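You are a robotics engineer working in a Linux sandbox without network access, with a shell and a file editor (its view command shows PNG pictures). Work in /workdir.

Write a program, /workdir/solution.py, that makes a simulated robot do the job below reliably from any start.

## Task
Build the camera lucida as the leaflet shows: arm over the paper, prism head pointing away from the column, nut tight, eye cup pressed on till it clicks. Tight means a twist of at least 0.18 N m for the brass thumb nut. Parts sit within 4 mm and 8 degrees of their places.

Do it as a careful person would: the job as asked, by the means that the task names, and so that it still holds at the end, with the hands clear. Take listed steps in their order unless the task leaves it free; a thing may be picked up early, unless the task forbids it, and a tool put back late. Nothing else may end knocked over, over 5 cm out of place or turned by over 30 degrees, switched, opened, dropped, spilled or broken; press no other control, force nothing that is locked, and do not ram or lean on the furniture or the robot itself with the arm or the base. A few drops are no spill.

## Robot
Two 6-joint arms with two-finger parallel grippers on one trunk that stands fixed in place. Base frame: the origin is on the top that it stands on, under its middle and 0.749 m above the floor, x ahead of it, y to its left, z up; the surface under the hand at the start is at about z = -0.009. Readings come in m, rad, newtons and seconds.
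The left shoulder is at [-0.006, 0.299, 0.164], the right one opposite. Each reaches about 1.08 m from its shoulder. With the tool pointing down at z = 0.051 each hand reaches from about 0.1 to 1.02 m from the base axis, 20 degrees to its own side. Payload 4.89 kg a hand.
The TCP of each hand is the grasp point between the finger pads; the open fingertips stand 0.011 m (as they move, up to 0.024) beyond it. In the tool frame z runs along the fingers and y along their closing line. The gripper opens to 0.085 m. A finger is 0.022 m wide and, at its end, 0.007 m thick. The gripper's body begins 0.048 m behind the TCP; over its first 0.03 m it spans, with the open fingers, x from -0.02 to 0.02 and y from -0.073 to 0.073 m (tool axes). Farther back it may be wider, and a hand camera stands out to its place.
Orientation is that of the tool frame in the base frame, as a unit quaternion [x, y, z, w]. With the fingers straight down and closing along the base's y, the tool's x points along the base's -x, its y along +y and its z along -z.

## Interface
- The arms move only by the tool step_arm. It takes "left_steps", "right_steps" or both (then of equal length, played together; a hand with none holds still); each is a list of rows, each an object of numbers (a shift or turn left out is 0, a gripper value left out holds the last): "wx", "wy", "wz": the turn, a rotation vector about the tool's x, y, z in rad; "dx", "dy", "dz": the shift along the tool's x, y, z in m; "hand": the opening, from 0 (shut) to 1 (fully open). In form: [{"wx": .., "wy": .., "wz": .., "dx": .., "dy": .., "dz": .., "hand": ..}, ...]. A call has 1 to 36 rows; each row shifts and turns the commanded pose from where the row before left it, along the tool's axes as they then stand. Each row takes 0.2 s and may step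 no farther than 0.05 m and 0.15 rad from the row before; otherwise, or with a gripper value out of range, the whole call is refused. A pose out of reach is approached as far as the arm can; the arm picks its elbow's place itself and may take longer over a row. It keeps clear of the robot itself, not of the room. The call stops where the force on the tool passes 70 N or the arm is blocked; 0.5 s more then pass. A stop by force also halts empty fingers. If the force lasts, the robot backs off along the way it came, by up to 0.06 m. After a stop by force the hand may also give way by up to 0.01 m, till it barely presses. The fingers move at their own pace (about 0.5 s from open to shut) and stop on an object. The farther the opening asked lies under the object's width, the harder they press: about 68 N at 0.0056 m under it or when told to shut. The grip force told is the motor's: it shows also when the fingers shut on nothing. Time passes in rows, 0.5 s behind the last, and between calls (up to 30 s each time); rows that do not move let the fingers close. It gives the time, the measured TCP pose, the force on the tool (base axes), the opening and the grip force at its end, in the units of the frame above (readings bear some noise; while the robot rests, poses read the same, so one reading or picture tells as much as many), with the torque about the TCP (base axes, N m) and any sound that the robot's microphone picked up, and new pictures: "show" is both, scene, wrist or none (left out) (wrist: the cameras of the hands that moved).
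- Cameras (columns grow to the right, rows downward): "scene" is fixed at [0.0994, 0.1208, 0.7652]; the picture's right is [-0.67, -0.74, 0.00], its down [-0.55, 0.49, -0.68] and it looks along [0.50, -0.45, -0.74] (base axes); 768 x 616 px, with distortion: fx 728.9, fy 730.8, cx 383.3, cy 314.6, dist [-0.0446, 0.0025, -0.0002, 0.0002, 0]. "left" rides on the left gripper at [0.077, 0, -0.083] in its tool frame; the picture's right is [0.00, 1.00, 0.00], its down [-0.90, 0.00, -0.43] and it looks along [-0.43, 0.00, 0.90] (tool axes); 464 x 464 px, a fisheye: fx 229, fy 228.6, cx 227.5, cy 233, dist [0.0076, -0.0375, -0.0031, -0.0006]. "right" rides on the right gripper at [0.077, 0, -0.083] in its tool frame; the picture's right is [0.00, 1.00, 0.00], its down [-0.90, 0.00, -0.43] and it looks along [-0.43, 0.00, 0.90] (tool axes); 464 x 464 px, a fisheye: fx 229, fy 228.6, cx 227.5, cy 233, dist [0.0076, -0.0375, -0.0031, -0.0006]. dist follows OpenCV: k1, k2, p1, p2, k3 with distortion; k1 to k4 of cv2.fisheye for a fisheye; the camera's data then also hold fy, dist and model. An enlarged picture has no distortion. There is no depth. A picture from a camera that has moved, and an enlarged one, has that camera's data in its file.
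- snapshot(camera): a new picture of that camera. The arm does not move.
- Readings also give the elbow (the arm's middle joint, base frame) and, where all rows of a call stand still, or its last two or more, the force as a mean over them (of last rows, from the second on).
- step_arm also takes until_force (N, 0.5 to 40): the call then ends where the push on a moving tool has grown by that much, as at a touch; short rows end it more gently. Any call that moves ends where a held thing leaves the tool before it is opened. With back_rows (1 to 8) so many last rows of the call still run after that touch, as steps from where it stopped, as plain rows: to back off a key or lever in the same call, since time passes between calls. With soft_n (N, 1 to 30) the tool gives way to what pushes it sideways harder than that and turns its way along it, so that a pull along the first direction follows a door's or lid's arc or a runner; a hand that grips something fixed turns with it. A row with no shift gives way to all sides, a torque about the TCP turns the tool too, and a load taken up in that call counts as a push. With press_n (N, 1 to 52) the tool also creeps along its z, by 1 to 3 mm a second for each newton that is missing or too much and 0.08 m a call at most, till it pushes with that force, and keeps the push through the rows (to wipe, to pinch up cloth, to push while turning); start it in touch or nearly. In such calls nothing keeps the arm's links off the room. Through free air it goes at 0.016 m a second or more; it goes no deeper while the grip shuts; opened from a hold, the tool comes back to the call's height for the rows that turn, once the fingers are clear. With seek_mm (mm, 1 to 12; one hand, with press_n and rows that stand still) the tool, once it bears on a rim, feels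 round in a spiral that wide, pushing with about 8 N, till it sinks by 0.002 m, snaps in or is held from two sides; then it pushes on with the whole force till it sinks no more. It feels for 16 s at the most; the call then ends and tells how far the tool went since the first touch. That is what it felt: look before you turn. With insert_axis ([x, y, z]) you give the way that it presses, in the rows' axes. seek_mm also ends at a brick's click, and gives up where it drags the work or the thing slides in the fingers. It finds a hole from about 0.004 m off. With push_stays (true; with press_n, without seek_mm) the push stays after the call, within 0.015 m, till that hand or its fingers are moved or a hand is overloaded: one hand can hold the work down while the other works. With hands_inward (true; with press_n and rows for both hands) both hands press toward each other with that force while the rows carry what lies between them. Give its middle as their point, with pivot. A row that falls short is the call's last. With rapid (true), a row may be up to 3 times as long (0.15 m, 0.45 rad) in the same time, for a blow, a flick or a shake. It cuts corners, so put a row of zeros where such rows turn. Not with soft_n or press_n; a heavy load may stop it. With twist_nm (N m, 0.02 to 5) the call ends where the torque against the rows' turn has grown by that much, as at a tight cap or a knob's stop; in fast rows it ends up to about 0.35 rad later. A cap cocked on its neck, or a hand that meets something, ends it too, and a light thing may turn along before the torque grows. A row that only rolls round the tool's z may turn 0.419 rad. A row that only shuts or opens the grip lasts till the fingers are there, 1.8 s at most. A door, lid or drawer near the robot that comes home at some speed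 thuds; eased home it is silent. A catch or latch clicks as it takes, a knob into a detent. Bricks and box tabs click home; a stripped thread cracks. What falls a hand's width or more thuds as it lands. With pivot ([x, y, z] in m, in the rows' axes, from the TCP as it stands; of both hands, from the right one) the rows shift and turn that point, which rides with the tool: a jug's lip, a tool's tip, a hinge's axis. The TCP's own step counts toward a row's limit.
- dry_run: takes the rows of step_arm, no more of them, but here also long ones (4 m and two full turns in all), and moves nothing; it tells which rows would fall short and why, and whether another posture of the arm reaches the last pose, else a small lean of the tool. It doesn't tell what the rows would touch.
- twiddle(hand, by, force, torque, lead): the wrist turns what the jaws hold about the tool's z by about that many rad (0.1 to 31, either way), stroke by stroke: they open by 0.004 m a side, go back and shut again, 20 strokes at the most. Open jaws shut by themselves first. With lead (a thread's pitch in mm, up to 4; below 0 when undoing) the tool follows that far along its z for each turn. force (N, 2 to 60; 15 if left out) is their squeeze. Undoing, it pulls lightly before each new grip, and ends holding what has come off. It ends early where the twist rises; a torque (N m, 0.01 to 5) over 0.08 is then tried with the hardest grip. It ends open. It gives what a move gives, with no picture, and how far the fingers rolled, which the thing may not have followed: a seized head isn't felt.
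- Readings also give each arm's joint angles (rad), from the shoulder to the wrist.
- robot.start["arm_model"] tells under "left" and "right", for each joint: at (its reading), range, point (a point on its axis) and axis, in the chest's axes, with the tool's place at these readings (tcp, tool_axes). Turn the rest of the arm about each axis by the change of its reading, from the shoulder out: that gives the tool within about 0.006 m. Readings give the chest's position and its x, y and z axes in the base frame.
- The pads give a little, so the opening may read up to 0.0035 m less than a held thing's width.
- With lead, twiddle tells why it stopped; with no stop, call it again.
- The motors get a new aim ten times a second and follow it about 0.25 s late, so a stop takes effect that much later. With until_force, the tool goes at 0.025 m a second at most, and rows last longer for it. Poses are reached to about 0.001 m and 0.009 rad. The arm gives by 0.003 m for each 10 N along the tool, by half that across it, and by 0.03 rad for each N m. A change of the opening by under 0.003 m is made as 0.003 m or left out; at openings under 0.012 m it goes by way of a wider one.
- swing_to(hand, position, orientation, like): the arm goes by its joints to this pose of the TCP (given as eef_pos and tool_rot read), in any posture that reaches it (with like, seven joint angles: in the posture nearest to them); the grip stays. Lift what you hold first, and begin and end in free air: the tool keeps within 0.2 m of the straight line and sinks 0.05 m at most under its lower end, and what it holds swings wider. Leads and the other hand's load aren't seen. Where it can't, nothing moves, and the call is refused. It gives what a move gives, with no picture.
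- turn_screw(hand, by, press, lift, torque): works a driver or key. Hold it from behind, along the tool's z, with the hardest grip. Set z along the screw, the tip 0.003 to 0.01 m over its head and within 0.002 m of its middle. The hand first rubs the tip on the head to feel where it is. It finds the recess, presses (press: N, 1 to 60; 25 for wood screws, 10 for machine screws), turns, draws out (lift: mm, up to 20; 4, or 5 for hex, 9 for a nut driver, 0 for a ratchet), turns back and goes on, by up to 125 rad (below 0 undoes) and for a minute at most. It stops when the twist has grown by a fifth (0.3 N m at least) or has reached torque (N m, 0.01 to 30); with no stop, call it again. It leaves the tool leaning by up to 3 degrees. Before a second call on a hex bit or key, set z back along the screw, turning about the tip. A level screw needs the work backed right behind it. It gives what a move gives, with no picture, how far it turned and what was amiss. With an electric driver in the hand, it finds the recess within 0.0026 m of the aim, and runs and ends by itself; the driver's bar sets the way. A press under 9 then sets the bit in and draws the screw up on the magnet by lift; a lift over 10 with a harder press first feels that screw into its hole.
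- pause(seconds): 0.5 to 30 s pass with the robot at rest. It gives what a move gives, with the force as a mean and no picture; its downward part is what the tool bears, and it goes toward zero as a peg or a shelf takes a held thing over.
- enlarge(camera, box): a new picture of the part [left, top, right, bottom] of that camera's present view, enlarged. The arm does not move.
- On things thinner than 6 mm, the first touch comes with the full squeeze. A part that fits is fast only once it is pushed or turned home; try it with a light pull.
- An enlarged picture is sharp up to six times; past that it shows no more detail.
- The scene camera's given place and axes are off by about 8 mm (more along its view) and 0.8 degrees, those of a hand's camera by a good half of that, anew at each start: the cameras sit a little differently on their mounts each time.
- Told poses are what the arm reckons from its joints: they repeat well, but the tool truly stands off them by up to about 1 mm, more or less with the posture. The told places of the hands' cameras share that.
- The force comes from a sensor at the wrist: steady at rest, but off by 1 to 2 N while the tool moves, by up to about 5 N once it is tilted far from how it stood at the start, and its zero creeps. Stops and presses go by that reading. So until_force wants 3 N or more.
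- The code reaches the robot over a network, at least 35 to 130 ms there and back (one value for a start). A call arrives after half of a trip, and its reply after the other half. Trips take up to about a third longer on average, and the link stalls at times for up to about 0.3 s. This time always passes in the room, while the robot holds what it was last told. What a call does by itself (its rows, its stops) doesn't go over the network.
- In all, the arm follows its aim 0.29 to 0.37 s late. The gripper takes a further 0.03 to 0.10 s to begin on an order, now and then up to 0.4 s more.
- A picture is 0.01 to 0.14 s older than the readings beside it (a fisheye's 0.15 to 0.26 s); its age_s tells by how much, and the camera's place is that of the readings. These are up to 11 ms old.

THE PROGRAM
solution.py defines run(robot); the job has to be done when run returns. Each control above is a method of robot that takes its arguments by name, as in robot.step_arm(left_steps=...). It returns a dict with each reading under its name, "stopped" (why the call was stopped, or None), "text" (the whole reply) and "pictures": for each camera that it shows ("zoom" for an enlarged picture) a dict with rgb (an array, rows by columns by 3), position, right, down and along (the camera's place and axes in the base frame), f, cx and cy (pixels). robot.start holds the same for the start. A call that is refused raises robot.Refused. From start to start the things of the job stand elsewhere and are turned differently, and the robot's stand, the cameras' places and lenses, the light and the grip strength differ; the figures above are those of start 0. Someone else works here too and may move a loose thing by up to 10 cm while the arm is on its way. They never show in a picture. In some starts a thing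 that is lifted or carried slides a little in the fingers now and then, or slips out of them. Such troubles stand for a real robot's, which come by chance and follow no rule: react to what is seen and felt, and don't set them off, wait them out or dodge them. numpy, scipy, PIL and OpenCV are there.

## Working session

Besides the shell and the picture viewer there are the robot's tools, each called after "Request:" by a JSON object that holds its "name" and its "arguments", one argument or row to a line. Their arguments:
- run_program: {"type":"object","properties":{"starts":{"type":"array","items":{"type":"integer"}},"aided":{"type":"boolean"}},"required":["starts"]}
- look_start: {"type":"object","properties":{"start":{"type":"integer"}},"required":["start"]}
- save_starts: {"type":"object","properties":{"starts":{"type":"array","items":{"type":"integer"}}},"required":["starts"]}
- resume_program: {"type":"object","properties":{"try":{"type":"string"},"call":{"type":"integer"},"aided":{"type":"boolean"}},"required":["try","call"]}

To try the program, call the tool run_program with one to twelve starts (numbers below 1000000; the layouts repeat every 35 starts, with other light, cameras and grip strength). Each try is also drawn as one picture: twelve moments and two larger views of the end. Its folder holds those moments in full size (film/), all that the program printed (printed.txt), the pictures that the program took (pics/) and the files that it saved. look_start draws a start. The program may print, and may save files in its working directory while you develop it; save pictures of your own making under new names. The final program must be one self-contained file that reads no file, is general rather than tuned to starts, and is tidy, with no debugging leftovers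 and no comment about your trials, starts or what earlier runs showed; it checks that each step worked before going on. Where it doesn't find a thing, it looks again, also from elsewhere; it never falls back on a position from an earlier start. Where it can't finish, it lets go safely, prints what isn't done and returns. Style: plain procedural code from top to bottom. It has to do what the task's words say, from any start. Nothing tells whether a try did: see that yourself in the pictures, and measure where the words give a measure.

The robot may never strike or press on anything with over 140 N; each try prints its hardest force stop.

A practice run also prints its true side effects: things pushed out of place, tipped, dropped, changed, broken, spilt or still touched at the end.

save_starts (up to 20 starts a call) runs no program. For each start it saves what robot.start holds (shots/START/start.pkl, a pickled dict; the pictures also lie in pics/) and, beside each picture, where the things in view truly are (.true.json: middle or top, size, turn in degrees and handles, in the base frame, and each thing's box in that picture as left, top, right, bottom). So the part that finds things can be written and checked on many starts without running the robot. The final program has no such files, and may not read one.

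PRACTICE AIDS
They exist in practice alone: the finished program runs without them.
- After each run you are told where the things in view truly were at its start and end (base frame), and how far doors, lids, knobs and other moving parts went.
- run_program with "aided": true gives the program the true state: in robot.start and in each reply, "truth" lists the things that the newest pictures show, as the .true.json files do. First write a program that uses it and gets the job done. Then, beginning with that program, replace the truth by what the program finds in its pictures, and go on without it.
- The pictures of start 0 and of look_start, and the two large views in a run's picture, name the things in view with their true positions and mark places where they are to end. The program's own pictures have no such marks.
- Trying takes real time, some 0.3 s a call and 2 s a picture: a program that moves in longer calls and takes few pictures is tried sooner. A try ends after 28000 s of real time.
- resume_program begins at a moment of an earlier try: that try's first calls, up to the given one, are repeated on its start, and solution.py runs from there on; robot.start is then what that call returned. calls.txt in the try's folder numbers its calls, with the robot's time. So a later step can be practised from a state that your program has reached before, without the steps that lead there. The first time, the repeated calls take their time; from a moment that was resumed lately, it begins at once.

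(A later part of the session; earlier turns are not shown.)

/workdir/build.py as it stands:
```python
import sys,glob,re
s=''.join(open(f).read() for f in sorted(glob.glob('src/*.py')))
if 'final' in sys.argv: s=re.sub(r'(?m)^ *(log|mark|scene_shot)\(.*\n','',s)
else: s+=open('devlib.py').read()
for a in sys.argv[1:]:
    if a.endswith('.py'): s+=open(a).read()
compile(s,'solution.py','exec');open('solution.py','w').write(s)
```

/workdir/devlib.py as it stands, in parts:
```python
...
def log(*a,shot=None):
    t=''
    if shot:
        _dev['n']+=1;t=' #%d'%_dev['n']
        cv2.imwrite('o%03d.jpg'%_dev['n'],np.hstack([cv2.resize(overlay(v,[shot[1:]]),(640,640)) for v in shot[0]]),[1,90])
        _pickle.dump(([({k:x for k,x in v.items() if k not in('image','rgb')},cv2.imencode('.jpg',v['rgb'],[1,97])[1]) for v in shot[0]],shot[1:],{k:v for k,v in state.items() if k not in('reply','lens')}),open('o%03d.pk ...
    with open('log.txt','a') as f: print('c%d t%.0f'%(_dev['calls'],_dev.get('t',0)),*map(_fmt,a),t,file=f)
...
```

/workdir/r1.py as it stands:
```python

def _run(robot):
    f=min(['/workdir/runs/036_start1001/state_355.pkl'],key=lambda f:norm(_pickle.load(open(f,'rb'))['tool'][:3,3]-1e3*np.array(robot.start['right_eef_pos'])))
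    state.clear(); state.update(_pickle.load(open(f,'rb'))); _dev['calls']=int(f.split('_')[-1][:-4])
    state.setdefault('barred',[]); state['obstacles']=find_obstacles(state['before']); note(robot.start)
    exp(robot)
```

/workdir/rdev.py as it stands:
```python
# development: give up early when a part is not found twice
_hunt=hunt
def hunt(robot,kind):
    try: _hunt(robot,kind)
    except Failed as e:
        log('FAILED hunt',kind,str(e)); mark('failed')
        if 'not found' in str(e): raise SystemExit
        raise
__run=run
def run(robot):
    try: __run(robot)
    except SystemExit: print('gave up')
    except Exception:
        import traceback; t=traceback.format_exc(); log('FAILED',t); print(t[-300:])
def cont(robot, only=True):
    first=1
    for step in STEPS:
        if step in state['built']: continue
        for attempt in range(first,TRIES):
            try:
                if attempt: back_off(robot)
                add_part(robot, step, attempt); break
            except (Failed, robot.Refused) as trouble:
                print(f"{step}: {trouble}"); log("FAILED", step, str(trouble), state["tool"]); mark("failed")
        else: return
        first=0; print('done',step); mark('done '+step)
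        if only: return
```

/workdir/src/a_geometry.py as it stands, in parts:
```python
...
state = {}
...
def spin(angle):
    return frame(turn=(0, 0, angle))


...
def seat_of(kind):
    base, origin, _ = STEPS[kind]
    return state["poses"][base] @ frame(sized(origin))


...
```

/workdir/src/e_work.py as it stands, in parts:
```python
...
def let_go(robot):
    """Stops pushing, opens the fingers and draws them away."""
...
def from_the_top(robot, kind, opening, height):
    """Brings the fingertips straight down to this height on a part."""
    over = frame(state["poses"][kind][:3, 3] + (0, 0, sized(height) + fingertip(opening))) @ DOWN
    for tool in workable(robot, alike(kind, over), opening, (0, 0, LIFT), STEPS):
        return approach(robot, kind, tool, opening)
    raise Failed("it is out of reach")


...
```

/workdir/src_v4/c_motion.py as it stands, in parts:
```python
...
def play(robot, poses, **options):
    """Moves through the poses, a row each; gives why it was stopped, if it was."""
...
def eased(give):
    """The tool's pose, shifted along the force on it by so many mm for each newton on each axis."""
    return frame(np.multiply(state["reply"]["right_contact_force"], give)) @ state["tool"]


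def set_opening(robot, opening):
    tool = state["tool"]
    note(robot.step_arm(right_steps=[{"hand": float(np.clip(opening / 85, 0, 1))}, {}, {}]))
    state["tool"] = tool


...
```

```bash
cd /workdir && W=200 ./lg 038_start1001 "." 42
```

```text
c356 t0 [[-170.00] [-169.00] [134.00]] 
c361 t746 still there nut 0.85 [0.00 0.35 -0.20]  #1
c364 t754 side 0.05 [2.40 -1.30 1.50] 23.90 21.70 <-0.41 0.56 29.37|0.5 -0.1 -35.3>v  
c365 t755 side 0.04 [1.20 -0.80 0.60] 23.90 22.00 <-0.56 0.29 29.37|0.4 0.2 -37.9>v  
c366 t757 side 0.00 [1.10 -0.50 1.00] 23.60 22.20 <0.16 0.86 29.48|0.4 0.1 -40.4>v  
c368 t759 side 0.05 [1.30 -0.80 1.20] 23.60 21.90 <0.01 0.59 29.37|0.3 0.0 -42.3>v [[-170.00] [-171.00] [132.00]] 
c369 t761 side 0.09 [1.60 0.00 1.00] 23.20 21.80 <-0.15 0.31 29.37|0.3 -0.1 -44.4>v  
c370 t762 side 0.12 [3.10 0.60 1.40] 23.60 21.50 <-0.54 0.39 29.37|0.3 0.4 -47.0>v  
c371 t764 side 0.13 [2.40 1.60 0.40] 23.60 21.50 <-0.35 0.86 29.37|0.5 0.1 -49.0>v  
c373 t766 side 0.16 [2.50 -0.90 1.20] 23.90 21.70 <-0.48 0.68 29.27|0.4 -0.0 -51.5>v [[-170.00] [-172.00] [130.00]] 
c374 t768 side 0.14 [2.30 -0.90 0.60] 23.90 21.70 <-0.50 0.58 29.27|0.4 -0.0 -53.5>v  
c375 t770 side 0.14 [2.60 -1.40 0.70] 23.90 21.70 <-0.25 0.33 29.27|0.3 -0.0 -56.1>v  
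c376 t771 side 0.10 [1.80 0.40 1.00] 23.90 21.80 <-0.45 0.88 29.27|0.2 -0.1 -58.1>v  
c378 t773 side 0.09 [2.60 -0.60 1.10] 23.90 22.10 <-0.40 0.56 29.27|0.5 -0.1 -60.6>v [[-170.00] [-172.00] [129.00]] 
c379 t775 side 0.07 [1.90 -0.70 0.80] 23.90 22.10 <-0.46 0.27 29.27|0.6 0.2 -62.9>v  
c380 t777 side 0.07 [2.60 0.40 0.90] 23.90 21.70 <-0.29 0.64 29.27|0.3 0.1 -65.2>v  
c381 t778 side 0.05 [1.90 -0.20 1.50] 23.90 21.90 <-0.40 0.56 29.27|0.3 0.1 -67.6>v  
c383 t780 side 0.02 [1.90 0.20 0.80] 23.90 21.70 <-0.52 0.48 29.17|0.3 0.1 -69.8>v [[-170.00] [-172.00] [129.00]] 
c384 t782 side 0.00 [1.50 -0.10 1.10] 23.60 21.80 <-0.06 1.31 29.07|0.7 -0.1 -72.3>v  
c385 t784 side 0.04 [2.00 -0.70 1.20] 23.60 22.00 <-0.29 1.15 29.07|0.6 -0.2 -74.7>v  
c386 t785 side 0.09 [1.50 0.20 1.50] 23.20 21.90 <-0.43 0.97 29.07|0.5 -0.0 -76.7>v  
c388 t787 side 0.16 [3.70 -0.50 0.90] 23.60 23.00 <-0.35 0.86 29.27|0.3 -0.2 -78.8>v [[-170.00] [-172.00] [129.00]] 
c389 t789 side 0.18 [2.80 -0.30 0.60] 23.60 21.80 <-0.68 0.72 29.17|0.2 0.4 -81.2>v  
c390 t791 side 0.15 [3.10 -0.80 1.20] 23.90 21.60 <-0.74 0.42 29.17|0.5 0.3 -83.7>v  
c391 t792 side 0.14 [2.00 -0.60 1.10] 23.90 21.80 <-0.56 0.80 29.17|0.5 0.1 -85.8>v  
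c393 t794 side 0.15 [2.00 -1.10 0.60] 23.90 21.80 <-0.60 0.60 29.17|0.4 0.2 -88.0>v [[-170.00] [-172.00] [127.00]] 
c394 t796 side 0.11 [2.10 -1.00 1.30] 23.90 22.20 <-0.40 0.56 29.17|0.3 0.2 -90.5>v  
c395 t798 side 0.12 [4.40 0.10 1.10] 23.90 21.90 <-0.11 0.51 29.17|0.1 0.1 -92.7>v  
c396 t800 side 0.07 [2.40 -0.60 1.30] 23.90 21.30 <-0.48 0.68 29.17|0.5 0.1 -95.3>v  
c398 t802 side 0.08 [2.50 -0.90 0.90] 23.90 21.90 <-0.19 0.62 29.37|0.3 -0.0 -97.6>v [[-170.00] [-172.00] [127.00]] 
c399 t804 side 0.04 [3.00 -0.90 1.10] 23.90 21.90 <-0.49 0.68 29.57|0.3 -0.0 -99.8>v  
c400 t806 side 0.02 [1.40 -0.60 1.10] 23.90 22.00 <0.10 1.59 29.67|0.6 -0.1 -102.2>v  
c401 t808 side 0.01 [0.40 -0.90 0.90] 23.60 22.10 <-0.00 1.61 29.87|0.6 -0.1 -104.4>v  
c403 t809 side 0.05 [2.00 -0.20 1.10] 23.60 21.90 <-0.12 1.53 29.97|0.5 -0.1 -106.8>v [[-170.00] [-171.00] [128.00]] 
c404 t811 side 0.10 [2.70 -0.50 1.10] 23.20 21.30 <-0.36 1.37 30.07|0.4 0.0 -108.8>v  
c405 t813 side 0.14 [3.00 -0.60 1.30] 23.60 21.90 <-0.34 1.47 30.07|0.2 -0.1 -110.9>v  
c406 t815 side 0.14 [2.40 -1.60 0.50] 23.60 21.40 <-0.32 1.57 29.97|0.4 0.0 -113.5>v  
c408 t817 side 0.19 [4.50 -1.30 1.00] 23.90 21.30 <-0.06 1.31 29.87|0.1 0.1 -115.6>v [[-170.00] [-172.00] [126.00]] 
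c412 t823 [[-170.00] [-171.00] [127.00]] 
```

```bash
cd /workdir && cat > r2.py <<'E'
def truth(robot):
    r=robot.snapshot(camera='scene')
    return [t['yaw'] for t in r['truth'] if any(w in str(t.get('name')) for w in('brass','board'))]
def exp(robot):
    log(truth(robot))
    from_the_top(robot,'nut',13,20)
    set_opening(robot,0)
    zero=state['reply']['right_wrist_torque'][2]
    for force in (5,15,30,50):
        play(robot,[eased((0.1,0.1,0))]*8,press_n=force)
        log('press',force,state['reply']['right_contact_force'],state['reply']['right_wrist_torque'],state['opening'],inv(seat_of('nut'))@state['tool'])
    for i in range(16):
        play(robot,[state['tool']@spin(a) for a in (0.02,0.04,0.06,0.06,0.06,0.06)],press_n=50)
        tw=state['reply']['right_wrist_torque'][2]-zero
        log('top',tw,state['reply']['right_contact_force'],state['reply']['right_wrist_torque'],state['opening'],inv(seat_of('nut'))@state['tool'],truth(robot) if i%4==3 else '')
    let_go(robot)
    log(truth(robot))
E
python3 build.py r2.py r1.py rdev.py
```

```text
(no output)
```

Request:
{"name": "resume_program", "arguments": {
  "try": "036_start1001",
  "call": 355,
  "aided": true
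}}

```text
start 1001: the program ran to its end; ended at 803 s after 38 calls; force stops 0; side effects: none; picture: runs/039_start1001/film.png
truly, at the start (base frame, m): lucida board middle [0.48, -0.459, 0.023], turned -170.0 degrees; brass column middle [0.69, -0.46, 0.069], turned -177.0 degrees; prism arm middle [0.373, -0.253, 0.011], turned 133.0 degrees; prism head middle [0.293, -0.389, 0.013], turned 55.0 degrees; brass thumb nut middle [0.662, -0.389, 0.005], turned 76.0 degrees; eye cup middle [0.587, -0.316, 0.005], turned -150.0 degrees; leaflet middle [0.479, -0.724, 0.13], turned 178.0 degrees; column holder middle [0.69, -0.46, 0.01], turned -177.0 degrees; black thumb nut middle [0.823, -0.323, 0.005], turned 176.0 degrees
truly, at the end (base frame, m): lucida board middle [0.48, -0.459, 0.023], turned -170.0 degrees; brass column middle [0.56, -0.444, 0.084], turned -170.0 degrees; prism arm middle [0.523, -0.451, 0.135], turned -170.0 degrees; prism head middle [0.293, -0.389, 0.013], turned 55.0 degrees; brass thumb nut middle [0.559, -0.445, 0.144], turned 133.0 degrees; eye cup middle [0.587, -0.316, 0.005], turned -150.0 degrees; column holder middle [0.69, -0.46, 0.01], turned -177.0 degrees; leaflet middle [0.479, -0.724, 0.13], turned 178.0 degrees; grid pane middle [0.85, -0.465, 0.052], turned -94.0 degrees; pane holder middle [0.849, -0.465, 0.009], turned 176.0 degrees; black thumb nut middle [0.823, -0.323, 0.005], turned 176.0 degrees; black thumb nut middle [0.887, -0.337, 0.005], turned 176.0 degrees
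```

```bash
cd /workdir && W=200 ./lg 039_start1001 "." 42
```

```text
c356 t0 [-170.00 -169.00 134.00] 
c361 t746 still there nut 0.82 [-0.23 0.15 -0.24]  #1
c364 t754 press 5 [1.50 -1.50 4.00] [0.21 0.16 0.02] 0.00 <-0.51 0.89 38.37|0.5 -0.2 -33.5>v 
c365 t757 press 15 [1.20 -0.80 15.00] [0.29 0.27 0.02] 0.00 <-1.14 1.32 38.27|0.3 -0.2 -33.5>v 
c366 t759 press 30 [-0.80 -0.80 29.10] [0.29 0.42 -0.01] 0.00 <-1.75 1.34 38.26|0.4 -0.1 -33.7>v 
c367 t761 press 50 [-3.20 0.90 49.90] [0.36 0.53 -0.03] 0.00 <-1.90 1.57 38.26|0.2 -0.2 -33.7>v 
c368 t763 top 0.03 [-3.00 0.00 49.30] [0.32 0.64 0.05] 0.00 <-1.85 1.87 38.26|0.1 -0.2 -37.1>v  
c369 t765 top 0.05 [-2.50 -0.50 48.80] [0.45 0.69 0.07] 0.00 <-1.22 1.95 38.16|0.0 -0.1 -40.5>v  
c370 t767 top 0.06 [-2.90 -0.20 51.80] [0.39 0.68 0.08] 0.00 <-1.34 2.38 38.16|0.1 -0.2 -43.6>v  
c372 t769 top 0.05 [-2.70 -0.70 48.70] [0.23 0.54 0.07] 0.00 <-1.36 2.28 38.16|0.2 0.1 -47.3>v [-170.00 -170.00 132.00] 
c373 t771 top 0.05 [-2.70 -1.10 51.30] [0.15 0.57 0.07] 0.00 <-1.58 2.73 38.26|0.3 -0.1 -50.7>v  
c374 t773 top 0.06 [-3.40 -2.70 49.60] [0.27 0.50 0.08] 0.00 <-1.44 2.91 38.26|-0.0 -0.1 -54.0>v  
c375 t775 top 0.07 [-3.20 -2.40 49.70] [0.18 0.59 0.09] 0.00 <-1.48 2.71 38.26|0.2 0.0 -57.7>v  
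c377 t777 top 0.10 [-3.00 -2.50 49.50] [0.18 0.58 0.12] 0.00 <-1.48 3.22 38.26|0.3 -0.0 -60.7>v [-170.00 -171.00 132.00] 
c378 t779 top 0.10 [-3.20 -3.50 49.50] [0.31 0.56 0.12] 0.00 <-1.76 3.38 38.26|-0.0 -0.2 -64.3>v  
c379 t781 top 0.11 [-3.60 -4.60 51.10] [0.20 0.48 0.13] 0.00 <-1.97 3.32 38.26|0.3 -0.0 -68.1>v  
c380 t783 top 0.11 [-4.50 -4.30 52.00] [0.28 0.59 0.13] 0.00 <-2.04 4.04 38.25|0.4 -0.1 -71.3>v  
c382 t785 top 0.09 [-3.90 -4.20 51.30] [0.02 0.60 0.11] 0.00 <-2.02 3.63 38.36|0.1 0.1 -74.9>v [-170.00 -170.00 132.00] 
c383 t787 top 0.07 [-2.70 -4.60 51.10] [0.14 0.50 0.09] 0.00 <-1.82 3.59 38.36|0.1 0.3 -78.3>v  
c384 t789 top 0.11 [-4.30 -5.20 51.30] [0.14 0.49 0.13] 0.00 <-2.00 3.73 38.36|0.1 0.4 -81.6>v  
c385 t791 top 0.10 [-2.50 -5.60 51.00] [0.19 0.50 0.12] 0.00 <-1.86 3.91 38.36|0.0 0.3 -85.2>v  
c387 t793 top 0.07 [-1.60 -5.00 49.10] [0.12 0.50 0.09] 0.00 <-1.80 4.20 38.36|0.1 0.2 -88.8>v [-170.00 -170.00 133.00] 
c393 t803 [-170.00 -170.00 133.00] 
```

```bash
cd /workdir && cat build.py && cat src/e_work.py
```

```text
import sys,glob,re
s=''.join(open(f).read() for f in sorted(glob.glob('src/*.py')))
if 'final' in sys.argv: s=re.sub(r'(?m)^ *(log|mark|scene_shot)\(.*\n','',s)
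else: s+=open('devlib.py').read()
for a in sys.argv[1:]:
    if a.endswith('.py'): s+=open(a).read()
compile(s,'solution.py','exec');open('solution.py','w').write(s)
# ---------------------------------------------------------------- picking and placing

# The grips on each part, the best first: the point between the pads, the turn that brings y onto
# the closing line, the width there, and the greatest tilt about that line, in degrees.
SIDES, ENDS, FACES = (0, 0, 0), (0, 0, np.pi / 2), (np.pi / 2, 0, 0)
GRIPS = {
    "column": [((0, 0, 103), SIDES, 24, 15), *[((0, 0, z), SIDES, 14.1, 135) for z in (64, 78, 50, 92, 34, 14)],
               ((0, 0, 109), SIDES, 24, 135)],
    "arm": [((x, 0, 7.5), turn, width, 180)
            for x in (34, 48, 20, 60, 4, 82) for turn, width in ((SIDES, 26), (FACES, 15))],
    "nut": [((0, 0, 10), SIDES, 26, 180), ((-5, 0, 8), SIDES, 26, 180), ((0, 0, 8), FACES, 16.1, 180)],
    "head": [((-2, 0, 13.5), SIDES, 30, 180), ((0, 0, 13.5), ENDS, 44, 180), ((-11, 0, 13.5), FACES, 27, 180)],
    "cup": [((0, 0, 9), SIDES, 26, 180), ((0, 0, 8.5), FACES, 17, 180)],
}
STEADY = (0.8, 0.4, 0.8, 0.004, 0.012, 0.01)
SLID = (3, 0.3, 3, 0.004, 0.08, 0.01)
GAP = 14                         # how much wider than a part the fingers open to let it go
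ROOMY, CRAMPED = (10, 0.5), (4, -4)      # the same when they come to it, and the least room round them
LIFT = 45
TWIST, TIGHT = 0.27, 0.21        # N m aimed at and accepted, both with a margin over the 0.18 asked
TRIES = 10
ALL_ROUND = np.radians(range(0, 360, 30))


def fits_in_hand(kind, tool, width):
    """Tells whether nothing of a part but the gripped faces meets the fingers or the palm."""
    pads = product(range(-12, 13, 3), (-width / 2 - 1.5, width / 2 + 1.5), fingertip(width) - np.arange(0, 50, 3))
    points = apply(tool, [*pads, (0, 0, -46)])
    return all(box_distance(points, frame(), box).min() > 0 for box in sized(SHAPES[kind]["boxes"]))


def tilts_of(kind, grip, ups):
    """Yields a grip's tool poses, in the part's frame, that suit rests with these directions up.

    The fingertips reach as far past the grip's point as keeps them off the ground in each rest.
    A round part is squeezed out unless they get past its widest place; the nut is let go a little high.
    """
    point, turn, width, most = sized(grip[0]), grip[1], sized(grip[2]), grip[3]
    heights = ups @ point + [underside(kind, up) for up in ups] + (0, 4 if kind == "nut" else 0)
    widest = sized((0, 0, 10)) if SYMMETRY[kind] > 4 else point
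    for tilt, flip in product(np.radians(range(-most, most + 1, 15)), (0, np.pi)):
        tool = frame(point, turn) @ frame(turn=(0, tilt, 0)) @ DOWN @ spin(flip)
        x, y, z = (ups @ tool[:3, :3]).T
        room = (heights - 2 - 11 * abs(x) - (width / 2 + GAP) * abs(y)) / np.maximum(-z, 0.1)
        tool = tool @ along_z(min(6.5, *room) - fingertip(width))
        past = fingertip(width) - apply(inv(tool), widest)[2]
        least = {"nut": 2.5 * (abs(np.sin(tilt)) > 0.6), "cup": -2}.get(kind, -4)
        if abs(y).max() < 0.75 and z.max() < 0.1 and past > least and fits_in_hand(kind, tool, width):
            yield tool


def free_spots(kind):
    """Roomy spots on the bare mat, near the middle of the arm's reach."""
    points, seen, redder, bluer, lighter = colour_map(state["before"][0])
    bare = cv2.medianBlur(np.uint8(seen & (abs(redder) < 0.09) & (abs(bluer) < 0.12) & (lighter > -0.7)), 5)
    room = np.minimum(2 * cv2.distanceTransform(bare, cv2.DIST_L2, 5),
                      room_round(points.reshape(-1, 3), [kind]).reshape(bare.shape))
    merit = np.minimum(room, 100) - norm(points[..., :2] - lookout(0)[:2, 3], axis=2) / 8
    return [np.r_[point[:2], state["table"]] for _, point in peaks_of(merit + 100, points, merit.max() + 75, 35)[:3]]


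def laid_out(kind, pose, spots, angles=ALL_ROUND):
    """The pose set on each of the spots and turned by each of the angles, where the part has room."""
    goals = [goal for free in spots for goal in turned(kind, set_on(kind, pose, free), angles)]
    return [goal for goal in goals if room_round(corners(kind, goal), [kind]).min() > 10]


def options(kind):
    """Yields where a part may go next, best first: (equal poses, depth to slide in, greatest lean).

    Last comes its present rest, at a free spot and turned, so that the next grip differs.
    """
    yield alike(kind, seat_of(kind)), sized(STEPS[kind][2]), 1.65 if kind == "column" else 0.82
    pose, spots = state["poses"][kind], free_spots(kind)
    handier = takewhile(lambda up: max(way[2, :3] @ up for way in alike(kind, pose)) < 0.97 * norm(up), RESTS[kind])
    rests = [laid_out(kind, resting(kind, up, spots[0]), spots) for up in handier]
    for goals in rests + [laid_out(kind, pose, spots, ALL_ROUND[3:6]), laid_out(kind, pose, spots)]:
        if goals:
            yield goals, 0, 1.3


def goal_for(robot, kind, hold, width, option):
    """The best of an option's poses to which a part can be brought with this hold, or None."""
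    goals, depth, most = option
    tools = [goal @ inv(hold) for goal in goals if lean_of(goal @ inv(hold) @ DOWN) < most]
    return next((tool @ hold for tool in workable(robot, tools, width + GAP, (0, 0, depth + 22), [kind], -1)), None)


def strayed(tool):
    """Tells whether a tool pose lies beyond the kit, where unknown things may stand."""
    return tool[0, 3] > state["far end"] + 60


def allowed(tool):
    """Rules out grips like one that has failed, and a hand that sticks out toward unknown things."""
    if any(norm(turn_of(inv(other) @ tool)) < 0.5 and norm((other - tool)[:3, 3]) < 12 for other in state["barred"]):
        return False
    return not strayed(tool) or tool[0, 0] < 0.5 and (tool[2, 2] < -0.95 or tool[0, 2] > 3 * abs(tool[1, 2]))


def hover(kind, tool):
    """Where the hand waits before it goes down to a grip."""
    lowest = max(tool[2, 3] + LIFT + 90 * strayed(tool), corners(kind, state["poses"][kind])[:, 2].max() + 35)
    return at_height(lowest, tool @ along_z(-DRAW))


def plan_grip(robot, kind):
    """Chooses a grip with which a part can be brought to its seat, or else to a handier rest.

    At the goal the hand should lean little, and with its camera on top.
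    Gives the tool's pose, the part's width there and the opening to come with, or None.
    """
    for (gap, least), option, grip in product((ROOMY, CRAMPED), options(kind), GRIPS[kind]):
        goal, width = option[0][0], sized(grip[2])
        ways = [(pose, tool) for pose in alike(kind, state["poses"][kind])
                for tool in tilts_of(kind, grip, np.array([pose[2, :3], goal[2, :3]]))
                if lean_of(goal @ tool @ DOWN) < option[2] and allowed(pose @ tool)]
        costs = [awkwardness(pose @ tool, width + gap, (0, 0, LIFT), [kind], least)
                 + 5 * lean_of(goal @ tool @ DOWN) ** 2 + 4 * max(-(goal @ tool)[2, 0], 0) for pose, tool in ways]
        for pose, tool in cheapest(ways, costs):
            if (route(robot, hover(kind, pose @ tool), pose @ tool @ along_z(-DRAW), pose @ tool)
                    and goal_for(robot, kind, inv(tool), width, option) is not None):
                log("plan", kind, "depth", option[1], "up", goal[2, :3], "grip", grip[0], "width", width, gap, "tool", pose @ tool, "roll", posture(pose @ tool)[0])
                state["poses"][kind] = pose
                return pose @ tool, width, width + gap
    return None


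def see_hold(robot):
    """Measures how the held part sits in the fingers; tells whether it was seen there."""
    kind = state["held"]
    view = close_look(robot, corners(kind, state["tool"] @ state["hold"]), 20)
    tool = view["tool"]
    pose, quality = fit(kind, tool @ state["hold"], [view], STEADY, 1.5, tool)
    for doubtful, gain, far in ((0.86, 0.06, 4), (0.62, 0.15, 16)):
        if quality < doubtful:
            slides = product(range(-far, far + 1, 4), range(0, far + 5, 4), (0, -0.15, 0.15))
            slid = best_of(fit(kind, tool @ frame((x, 0, z), (0, tilt, 0)) @ state["hold"], [view], SLID, axes=tool)
                           for x, z, tilt in slides)
            if slid[1] > quality + gain:
                pose, quality = fit(kind, slid[0], [view], SLID, 1.2, tool)
    log("hold", kind, quality, "opening", state["opening"], state["reply"]["right_grip_force"], "change", inv(tool) @ pose @ inv(state["hold"]), shot=([view], kind, pose))
    if quality > 0.5:
        state["hold"] = inv(tool) @ pose
    return quality > 0.5


def check_hold(robot):
    if not see_hold(robot):
        raise Failed("it is not in the fingers as it should be")


def feel(robot, *stops, force):
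    """Goes slowly through the stops; tells whether a touch ended that."""
    return bool(play(robot, through(list(stops), 4.5) + 2 * [stops[-1]], until_force=force))


def approach(robot, kind, tool, opening):
    """Brings the fingers down to a part, if it is still in its place, the last bit along themselves."""
    pose = state["poses"][kind]
    set_opening(robot, opening)
    travel(robot, hover(kind, tool))
    view = close_look(robot, corners(kind, pose), 20)
    seen, quality = fit(kind, pose, [view], (3, 3, 0.5, 0.01, 0.01, 0.05))
    log("still there", kind, quality, seen[:3, 3] - pose[:3, 3], shot=([view], kind, seen))
    if quality < 0.45 or norm(middle(kind, seen) - middle(kind, pose)) > 3:
        raise Failed("it has been moved")
    if feel(robot, tool @ along_z(-DRAW), tool, force=10):
        state["barred"].append(tool)
        raise Failed("the fingers met something on their way to it")


def drag_clear(robot, kind):
    """Draws a hemmed-in part toward free room, with the fingertips on its top."""
    pose = state["poses"][kind]
    points = apply(pose, sized(np.vstack(SHAPES[kind]["edges"])[:, :3]))
    shifts = [apply(spin(angle), (35, 0, 0)) for angle in ALL_ROUND]
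    rooms = [sum(room_round(points + k * way + (0, 0, 8), [kind]).min() / k for k in (0.3, 1)) for way in shifts]
    shift = shifts[np.argmax(rooms)]
    centre = middle(kind, pose)[:2]
    top = points[norm(points[:, :2] - centre, axis=1) < 20, 2].max()
    tools = [frame((*centre, top + 3 + fingertip(13))) @ DOWN @ spin(angle) for angle in ALL_ROUND]
    for tool in filter(allowed, workable(robot, tools, 13, (0, 0, LIFT), [kind], -4)):
        approach(robot, kind, tool, 13)
        play(robot, [tool] * 6 + through([frame(shift) @ state["tool"]], 3), press_n=8)
        log("drag", shift, state["tool"], tool, state["reply"])
        state["poses"][kind] = frame(shift) @ pose
        return let_go(robot)
    raise Failed("there is no way to grip it")


def pick(robot, kind):
    """Grips a part and lifts it; one that can't be gripped is only drawn clear."""
    grip = plan_grip(robot, kind)
    if not grip:
        return drag_clear(robot, kind)
    tool, width, opening = grip
    approach(robot, kind, tool, opening)
    for squeeze in (4, 7) if kind == "cup" else (7,):
        if state["reply"]["right_grip_force"] < 10:
            set_opening(robot, width - squeeze)
    state.update(held=kind, hold=inv(state["tool"]) @ state["poses"][kind], clicked=False)
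    if state["opening"] < width - 5 or not see_hold(robot):
        state["barred"].append(tool)
        let_go(robot)
        raise Failed("the fingers did not take it properly")
    move(robot, [raised(tool, LIFT + 90 * strayed(tool))])
    return check_hold(robot)


def check_board(robot, goal):
    """Makes sure that the board still stands where it was measured, unless the hand hides it."""
    board = state["poses"]["board"]
    view = close_look(robot, corners("board", board))
    seen, quality = fit("board", board, [view], ON_TABLE)
    shift = (seen @ inv(board) @ goal - goal)[:2, 3]
    log("board check", quality, shift, len(match_edges(view, "board", board, 1)[0]), shot=([view], "board", seen))
    if len(match_edges(view, "board", board, 1)[0]) > 50 and (quality < 0.45 or norm(shift) > 3):
        raise Failed("the board has moved")


def put_down(robot, goal, depth):
    """Brings the held part down on its goal and lets go once it has gone in, or rests there."""
    def gap():
        return (state["tool"] @ state["hold"] - goal)[2, 3]

    kind = state["held"]
    axis = goal[:3, 2] if depth else np.array(UP)
    enough = depth - 4 if depth and kind in FASTENED else 5 if depth else 12
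    travel(robot, frame((depth + 22) * axis) @ goal @ inv(state["hold"]))
    check_hold(robot)
    if depth:
        check_board(robot, goal)
    if clearance(goal @ inv(state["hold"]), state["opening"] + GAP, [kind, STEPS[kind][0]]) < -4:
        raise Failed("it has slid in the fingers")
    for _ in range(3):
        move(robot, [frame((depth + 7) * axis) @ goal @ inv(state["hold"])])
        check_hold(robot)
        if norm(turn_of(inv(goal) @ state["tool"] @ state["hold"])) < 0.025:
            break
    tool = frame((goal - state["tool"] @ state["hold"])[:3, 3]) @ state["tool"]
    for force in (5, 10) if depth else (5,):
        if gap() > enough or force == 5:
            touched = play(robot, [frame(h * axis) @ tool for h in np.arange(gap() - 1, -12, -2)], until_force=force)
            if depth and not touched:
                raise Failed("nothing was felt under it")
            log("down", gap(), inv(goal) @ state["tool"] @ state["hold"], state["reply"]["right_contact_force"])
    if depth and gap() > enough:
        play(robot, [state["tool"]] * 10, press_n=12, seek_mm=3, insert_axis=(-axis @ tool[:3, :3]).tolist())
        log("seek", gap(), inv(goal) @ state["tool"] @ state["hold"], state["reply"])
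    if gap() > enough and not state["clicked"]:
        raise Failed("it did not go all the way down")
    state["poses"][kind] = raised(seat_of(kind), gap()) if depth else goal
    let_go(robot)


def let_go(robot):
    """Stops pushing, opens the fingers and draws them away."""
    if norm(state["reply"]["right_contact_force"]) > 7:
        play(robot, through([eased((0.12, 0.12, 0.27))], 4))
    state["held"] = None
    set_opening(robot, state["opening"] + GAP)
    near = state["tool"] @ along_z(-DRAW)
    move(robot, [near, raised(near, 35)], 20)
    set_opening(robot, 85)


def put_away(robot):
    """Lowers the held part on a free spot till it touches, however it sits in the fingers."""
    kind = state["held"]
    goals = laid_out(kind, DOWN @ state["hold"], free_spots(kind))
    goal = goal_for(robot, kind, state["hold"], state["opening"], (goals, 0, np.pi))
    if goal is None:
        raise Failed("there is nowhere to put it")
    travel(robot, raised(goal, 30) @ inv(state["hold"]))
    feel(robot, raised(state["tool"], -40), force=5)
    state["poses"][kind] = goal
    let_go(robot)


def carry(robot, kind):
    """Takes the held part to the best place that its hold allows."""
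    for option in options(kind):
        goal = goal_for(robot, kind, state["hold"], state["opening"], option)
        if goal is not None:
            return put_down(robot, goal, option[1])
    return put_away(robot)


def seated(kind, proud=3):
    """Tells whether a part is on its seat, standing no higher than so much above it."""
    off = inv(seat_of(kind)) @ state["poses"][kind]
    angle = lean_of(off) if SYMMETRY[kind] > 4 else norm(turn_of(off))
    log("seated?", kind, off)
    return norm(off[:2, 3]) < 3 and -4 < off[2, 3] < proud and angle < 0.12


def from_the_top(robot, kind, opening, height):
    """Brings the fingertips straight down to this height on a part."""
    over = frame(state["poses"][kind][:3, 3] + (0, 0, sized(height) + fingertip(opening))) @ DOWN
    for tool in workable(robot, alike(kind, over), opening, (0, 0, LIFT), STEPS):
        return approach(robot, kind, tool, opening)
    raise Failed("it is out of reach")


def twist_home(robot, push):
    """Turns the nut on in small steps while the twist grows; gives the greatest twist felt.

    The push keeps the board from turning along.
    """
    over = frame((*state["tool"][:2, 3], seat_of("nut")[2, 3] + 7 + fingertip(25))) @ DOWN
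    move(robot, [over @ spin(-0.5 - posture(over)[0])], 10)
    zero = state["reply"]["right_wrist_torque"][2]
    set_opening(robot, 10)
    twists = []
    while len(twists) < 14 and max(twists, default=0) < TWIST:
        play(robot, [state["tool"] @ spin(angle) for angle in (0.02, 0.04, 0.06, 0.06, 0.06, 0.06)], press_n=push)
        if state["tool"][2, 3] < over[2, 3] - 4:
            break
        twists.append(state["reply"]["right_wrist_torque"][2] - zero)
        if len(twists) > 5 and max(twists[-4:]) < max(twists[:-4]) + 0.02:
            break
    log("twist", push, twists, "sunk", over[2, 3] - state["tool"][2, 3], state["reply"]["right_grip_force"])
    let_go(robot)
    return max(twists, default=0)


def tighten(robot):
    """Runs the nut down till it bears, then twists it tight."""
    for push in (14, 7, 22):
        from_the_top(robot, "nut", 40, 5.5)
        for _ in range(6):
            note(robot.twiddle(hand="right", by=25, force=20, torque=0.08, lead=1.0))
            log("twiddle", state["reply"]["stopped"], state["reply"].get("fingers rolled"), inv(seat_of("nut")) @ state["tool"])
            if state["reply"]["stopped"]:
                break
        twist = twist_home(robot, push)
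        state["poses"]["nut"] = seat_of("nut")
        locate(robot, "nut")
        if twist > TIGHT and seated("nut"):
            return print(f"The nut took {twist:.2f} N m.")
    raise Failed("it did not get tight")


def press(robot):
    """Presses on the cup's rim with the fingertips, harder and harder, till it clicks."""
    if not state["clicked"]:
        from_the_top(robot, "cup", 13, 20)
        for force in (5, 10, 20, 30, 40, 48, 52, 52):
            play(robot, [eased((0.1, 0.1, 0))] * 8, press_n=force)
            log("press", force, state["reply"]["right_contact_force"], state["reply"].get("heard"), state["opening"], inv(seat_of("cup")) @ state["tool"])
            if state["clicked"]:
                break
        let_go(robot)
        locate(robot, "cup")
    if not (state["clicked"] and seated("cup")):
        raise Failed("it did not click home")


FASTENED = {"nut": tighten, "cup": press}


# ---------------------------------------------------------------- the job

def mount(robot, kind):
    """Brings a part to its seat, by way of other rests where it lies badly, and fastens it."""
    for _ in range(6):
        if not state["held"]:
            locate(robot, kind)
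            if seated(kind, STEPS[kind][2] - 3.5 if kind in FASTENED else 3):
                break
            pick(robot, kind)
        if state["held"]:
            carry(robot, kind)
    else:
        raise Failed("it did not go into place")
    if kind in FASTENED:
        mark("fasten " + kind)
        FASTENED[kind](robot)


def back_off(robot):
    """Gets the hand clear after a mishap, and rid of a load that sits in it in an unknown way."""
    note(robot.pause(seconds=0.5))
    tool = state["tool"]
    up = raised(tool, np.clip(state["table"] + CRUISE - tool[2, 3], 0, 60))
    away = [up, frame((tool[:3, 3] - state["base"]) * (0.3, 0.3, 0)) @ up, tool @ along_z(-60)]
    away.sort(key=lambda pose: clearance(pose, state["opening"]) < 0)
    move(robot, [next((pose for pose in away if reachable(robot, [pose])), up)], 20)
    if not state["held"]:
        set_opening(robot, 85)
    elif not see_hold(robot):
        put_away(robot)


def get_ready(robot):
    """Finds the leaflets and the kit, and calibrates the camera."""
    state["before"], missing = survey(robot, ["board", "holder"], 3)
    if "board" in missing:
        raise Failed("the board was not found")
    state["obstacles"] = find_obstacles(state["before"])
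    calibrate(robot)
    survey(robot, ["holder", "arm", "nut", "head", "cup"])
    state["far end"] = max(middle(*item)[0] for item in state["poses"].items())


def add_part(robot, kind, again):
    """One step of the leaflet. Pictures taken before it help to find the part if it is lost."""
    if again:
        find_work(robot)
    else:
        state["before"], _ = survey(robot, [], 3)
    mount(robot, kind)
    state["built"].append(kind)


def build(robot):
    """Takes the steps in their order, and tries each again when it fails."""
    for step in ["getting ready", *STEPS]:
        mark(step)
        for attempt in range(TRIES):
            try:
                if attempt:
                    back_off(robot)
                if step in STEPS:
                    add_part(robot, step, attempt)
                else:
                    get_ready(robot)
                break
            except (Failed, robot.Refused) as trouble:
                print(f"{step}: {trouble}")
                log("FAILED", step, str(trouble), state["tool"])
                mark("failed")
        else:
            return


def run(robot):
    shoulder = np.add(robot.start["chest position"], robot.start["arm_model"]["right"]["point"][0])
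    state.clear()
    state.update({
        "base": 1000 * shoulder,
        "lens": robot.start["pictures"]["right"],
        "calibrated": False,         # until then, the next three are first guesses
        "mount": np.eye(4),          # the camera's true pose against its told one
        "scale": USUAL_SCALE,
        "table": -5.0,
        "poses": {},
        "obstacles": [],
        "far end": np.inf,           # how far ahead the kit reaches
        "before": [],                # wide pictures from before the present step
        "built": [],
        "held": None,
        "barred": [],                # grips that failed
        "clicked": False,
    })
    note(robot.start)
    try:
        park_left_arm(robot)
        move(robot, [raised(state["tool"], max(350 - state["tool"][2, 3], 0)), raised(lookout(0), 70)])
        build(robot)
        back_off(robot)
        if state["held"]:
            put_away(robot)
        travel(robot, lookout(0))
    except (Failed, robot.Refused) as trouble:
        print(trouble)
    undone = [kind for kind in STEPS if kind not in state["built"] or not seated(kind, 4)]
    print("Not done: " + ", ".join(undone) if undone else "The camera lucida is built.")
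```

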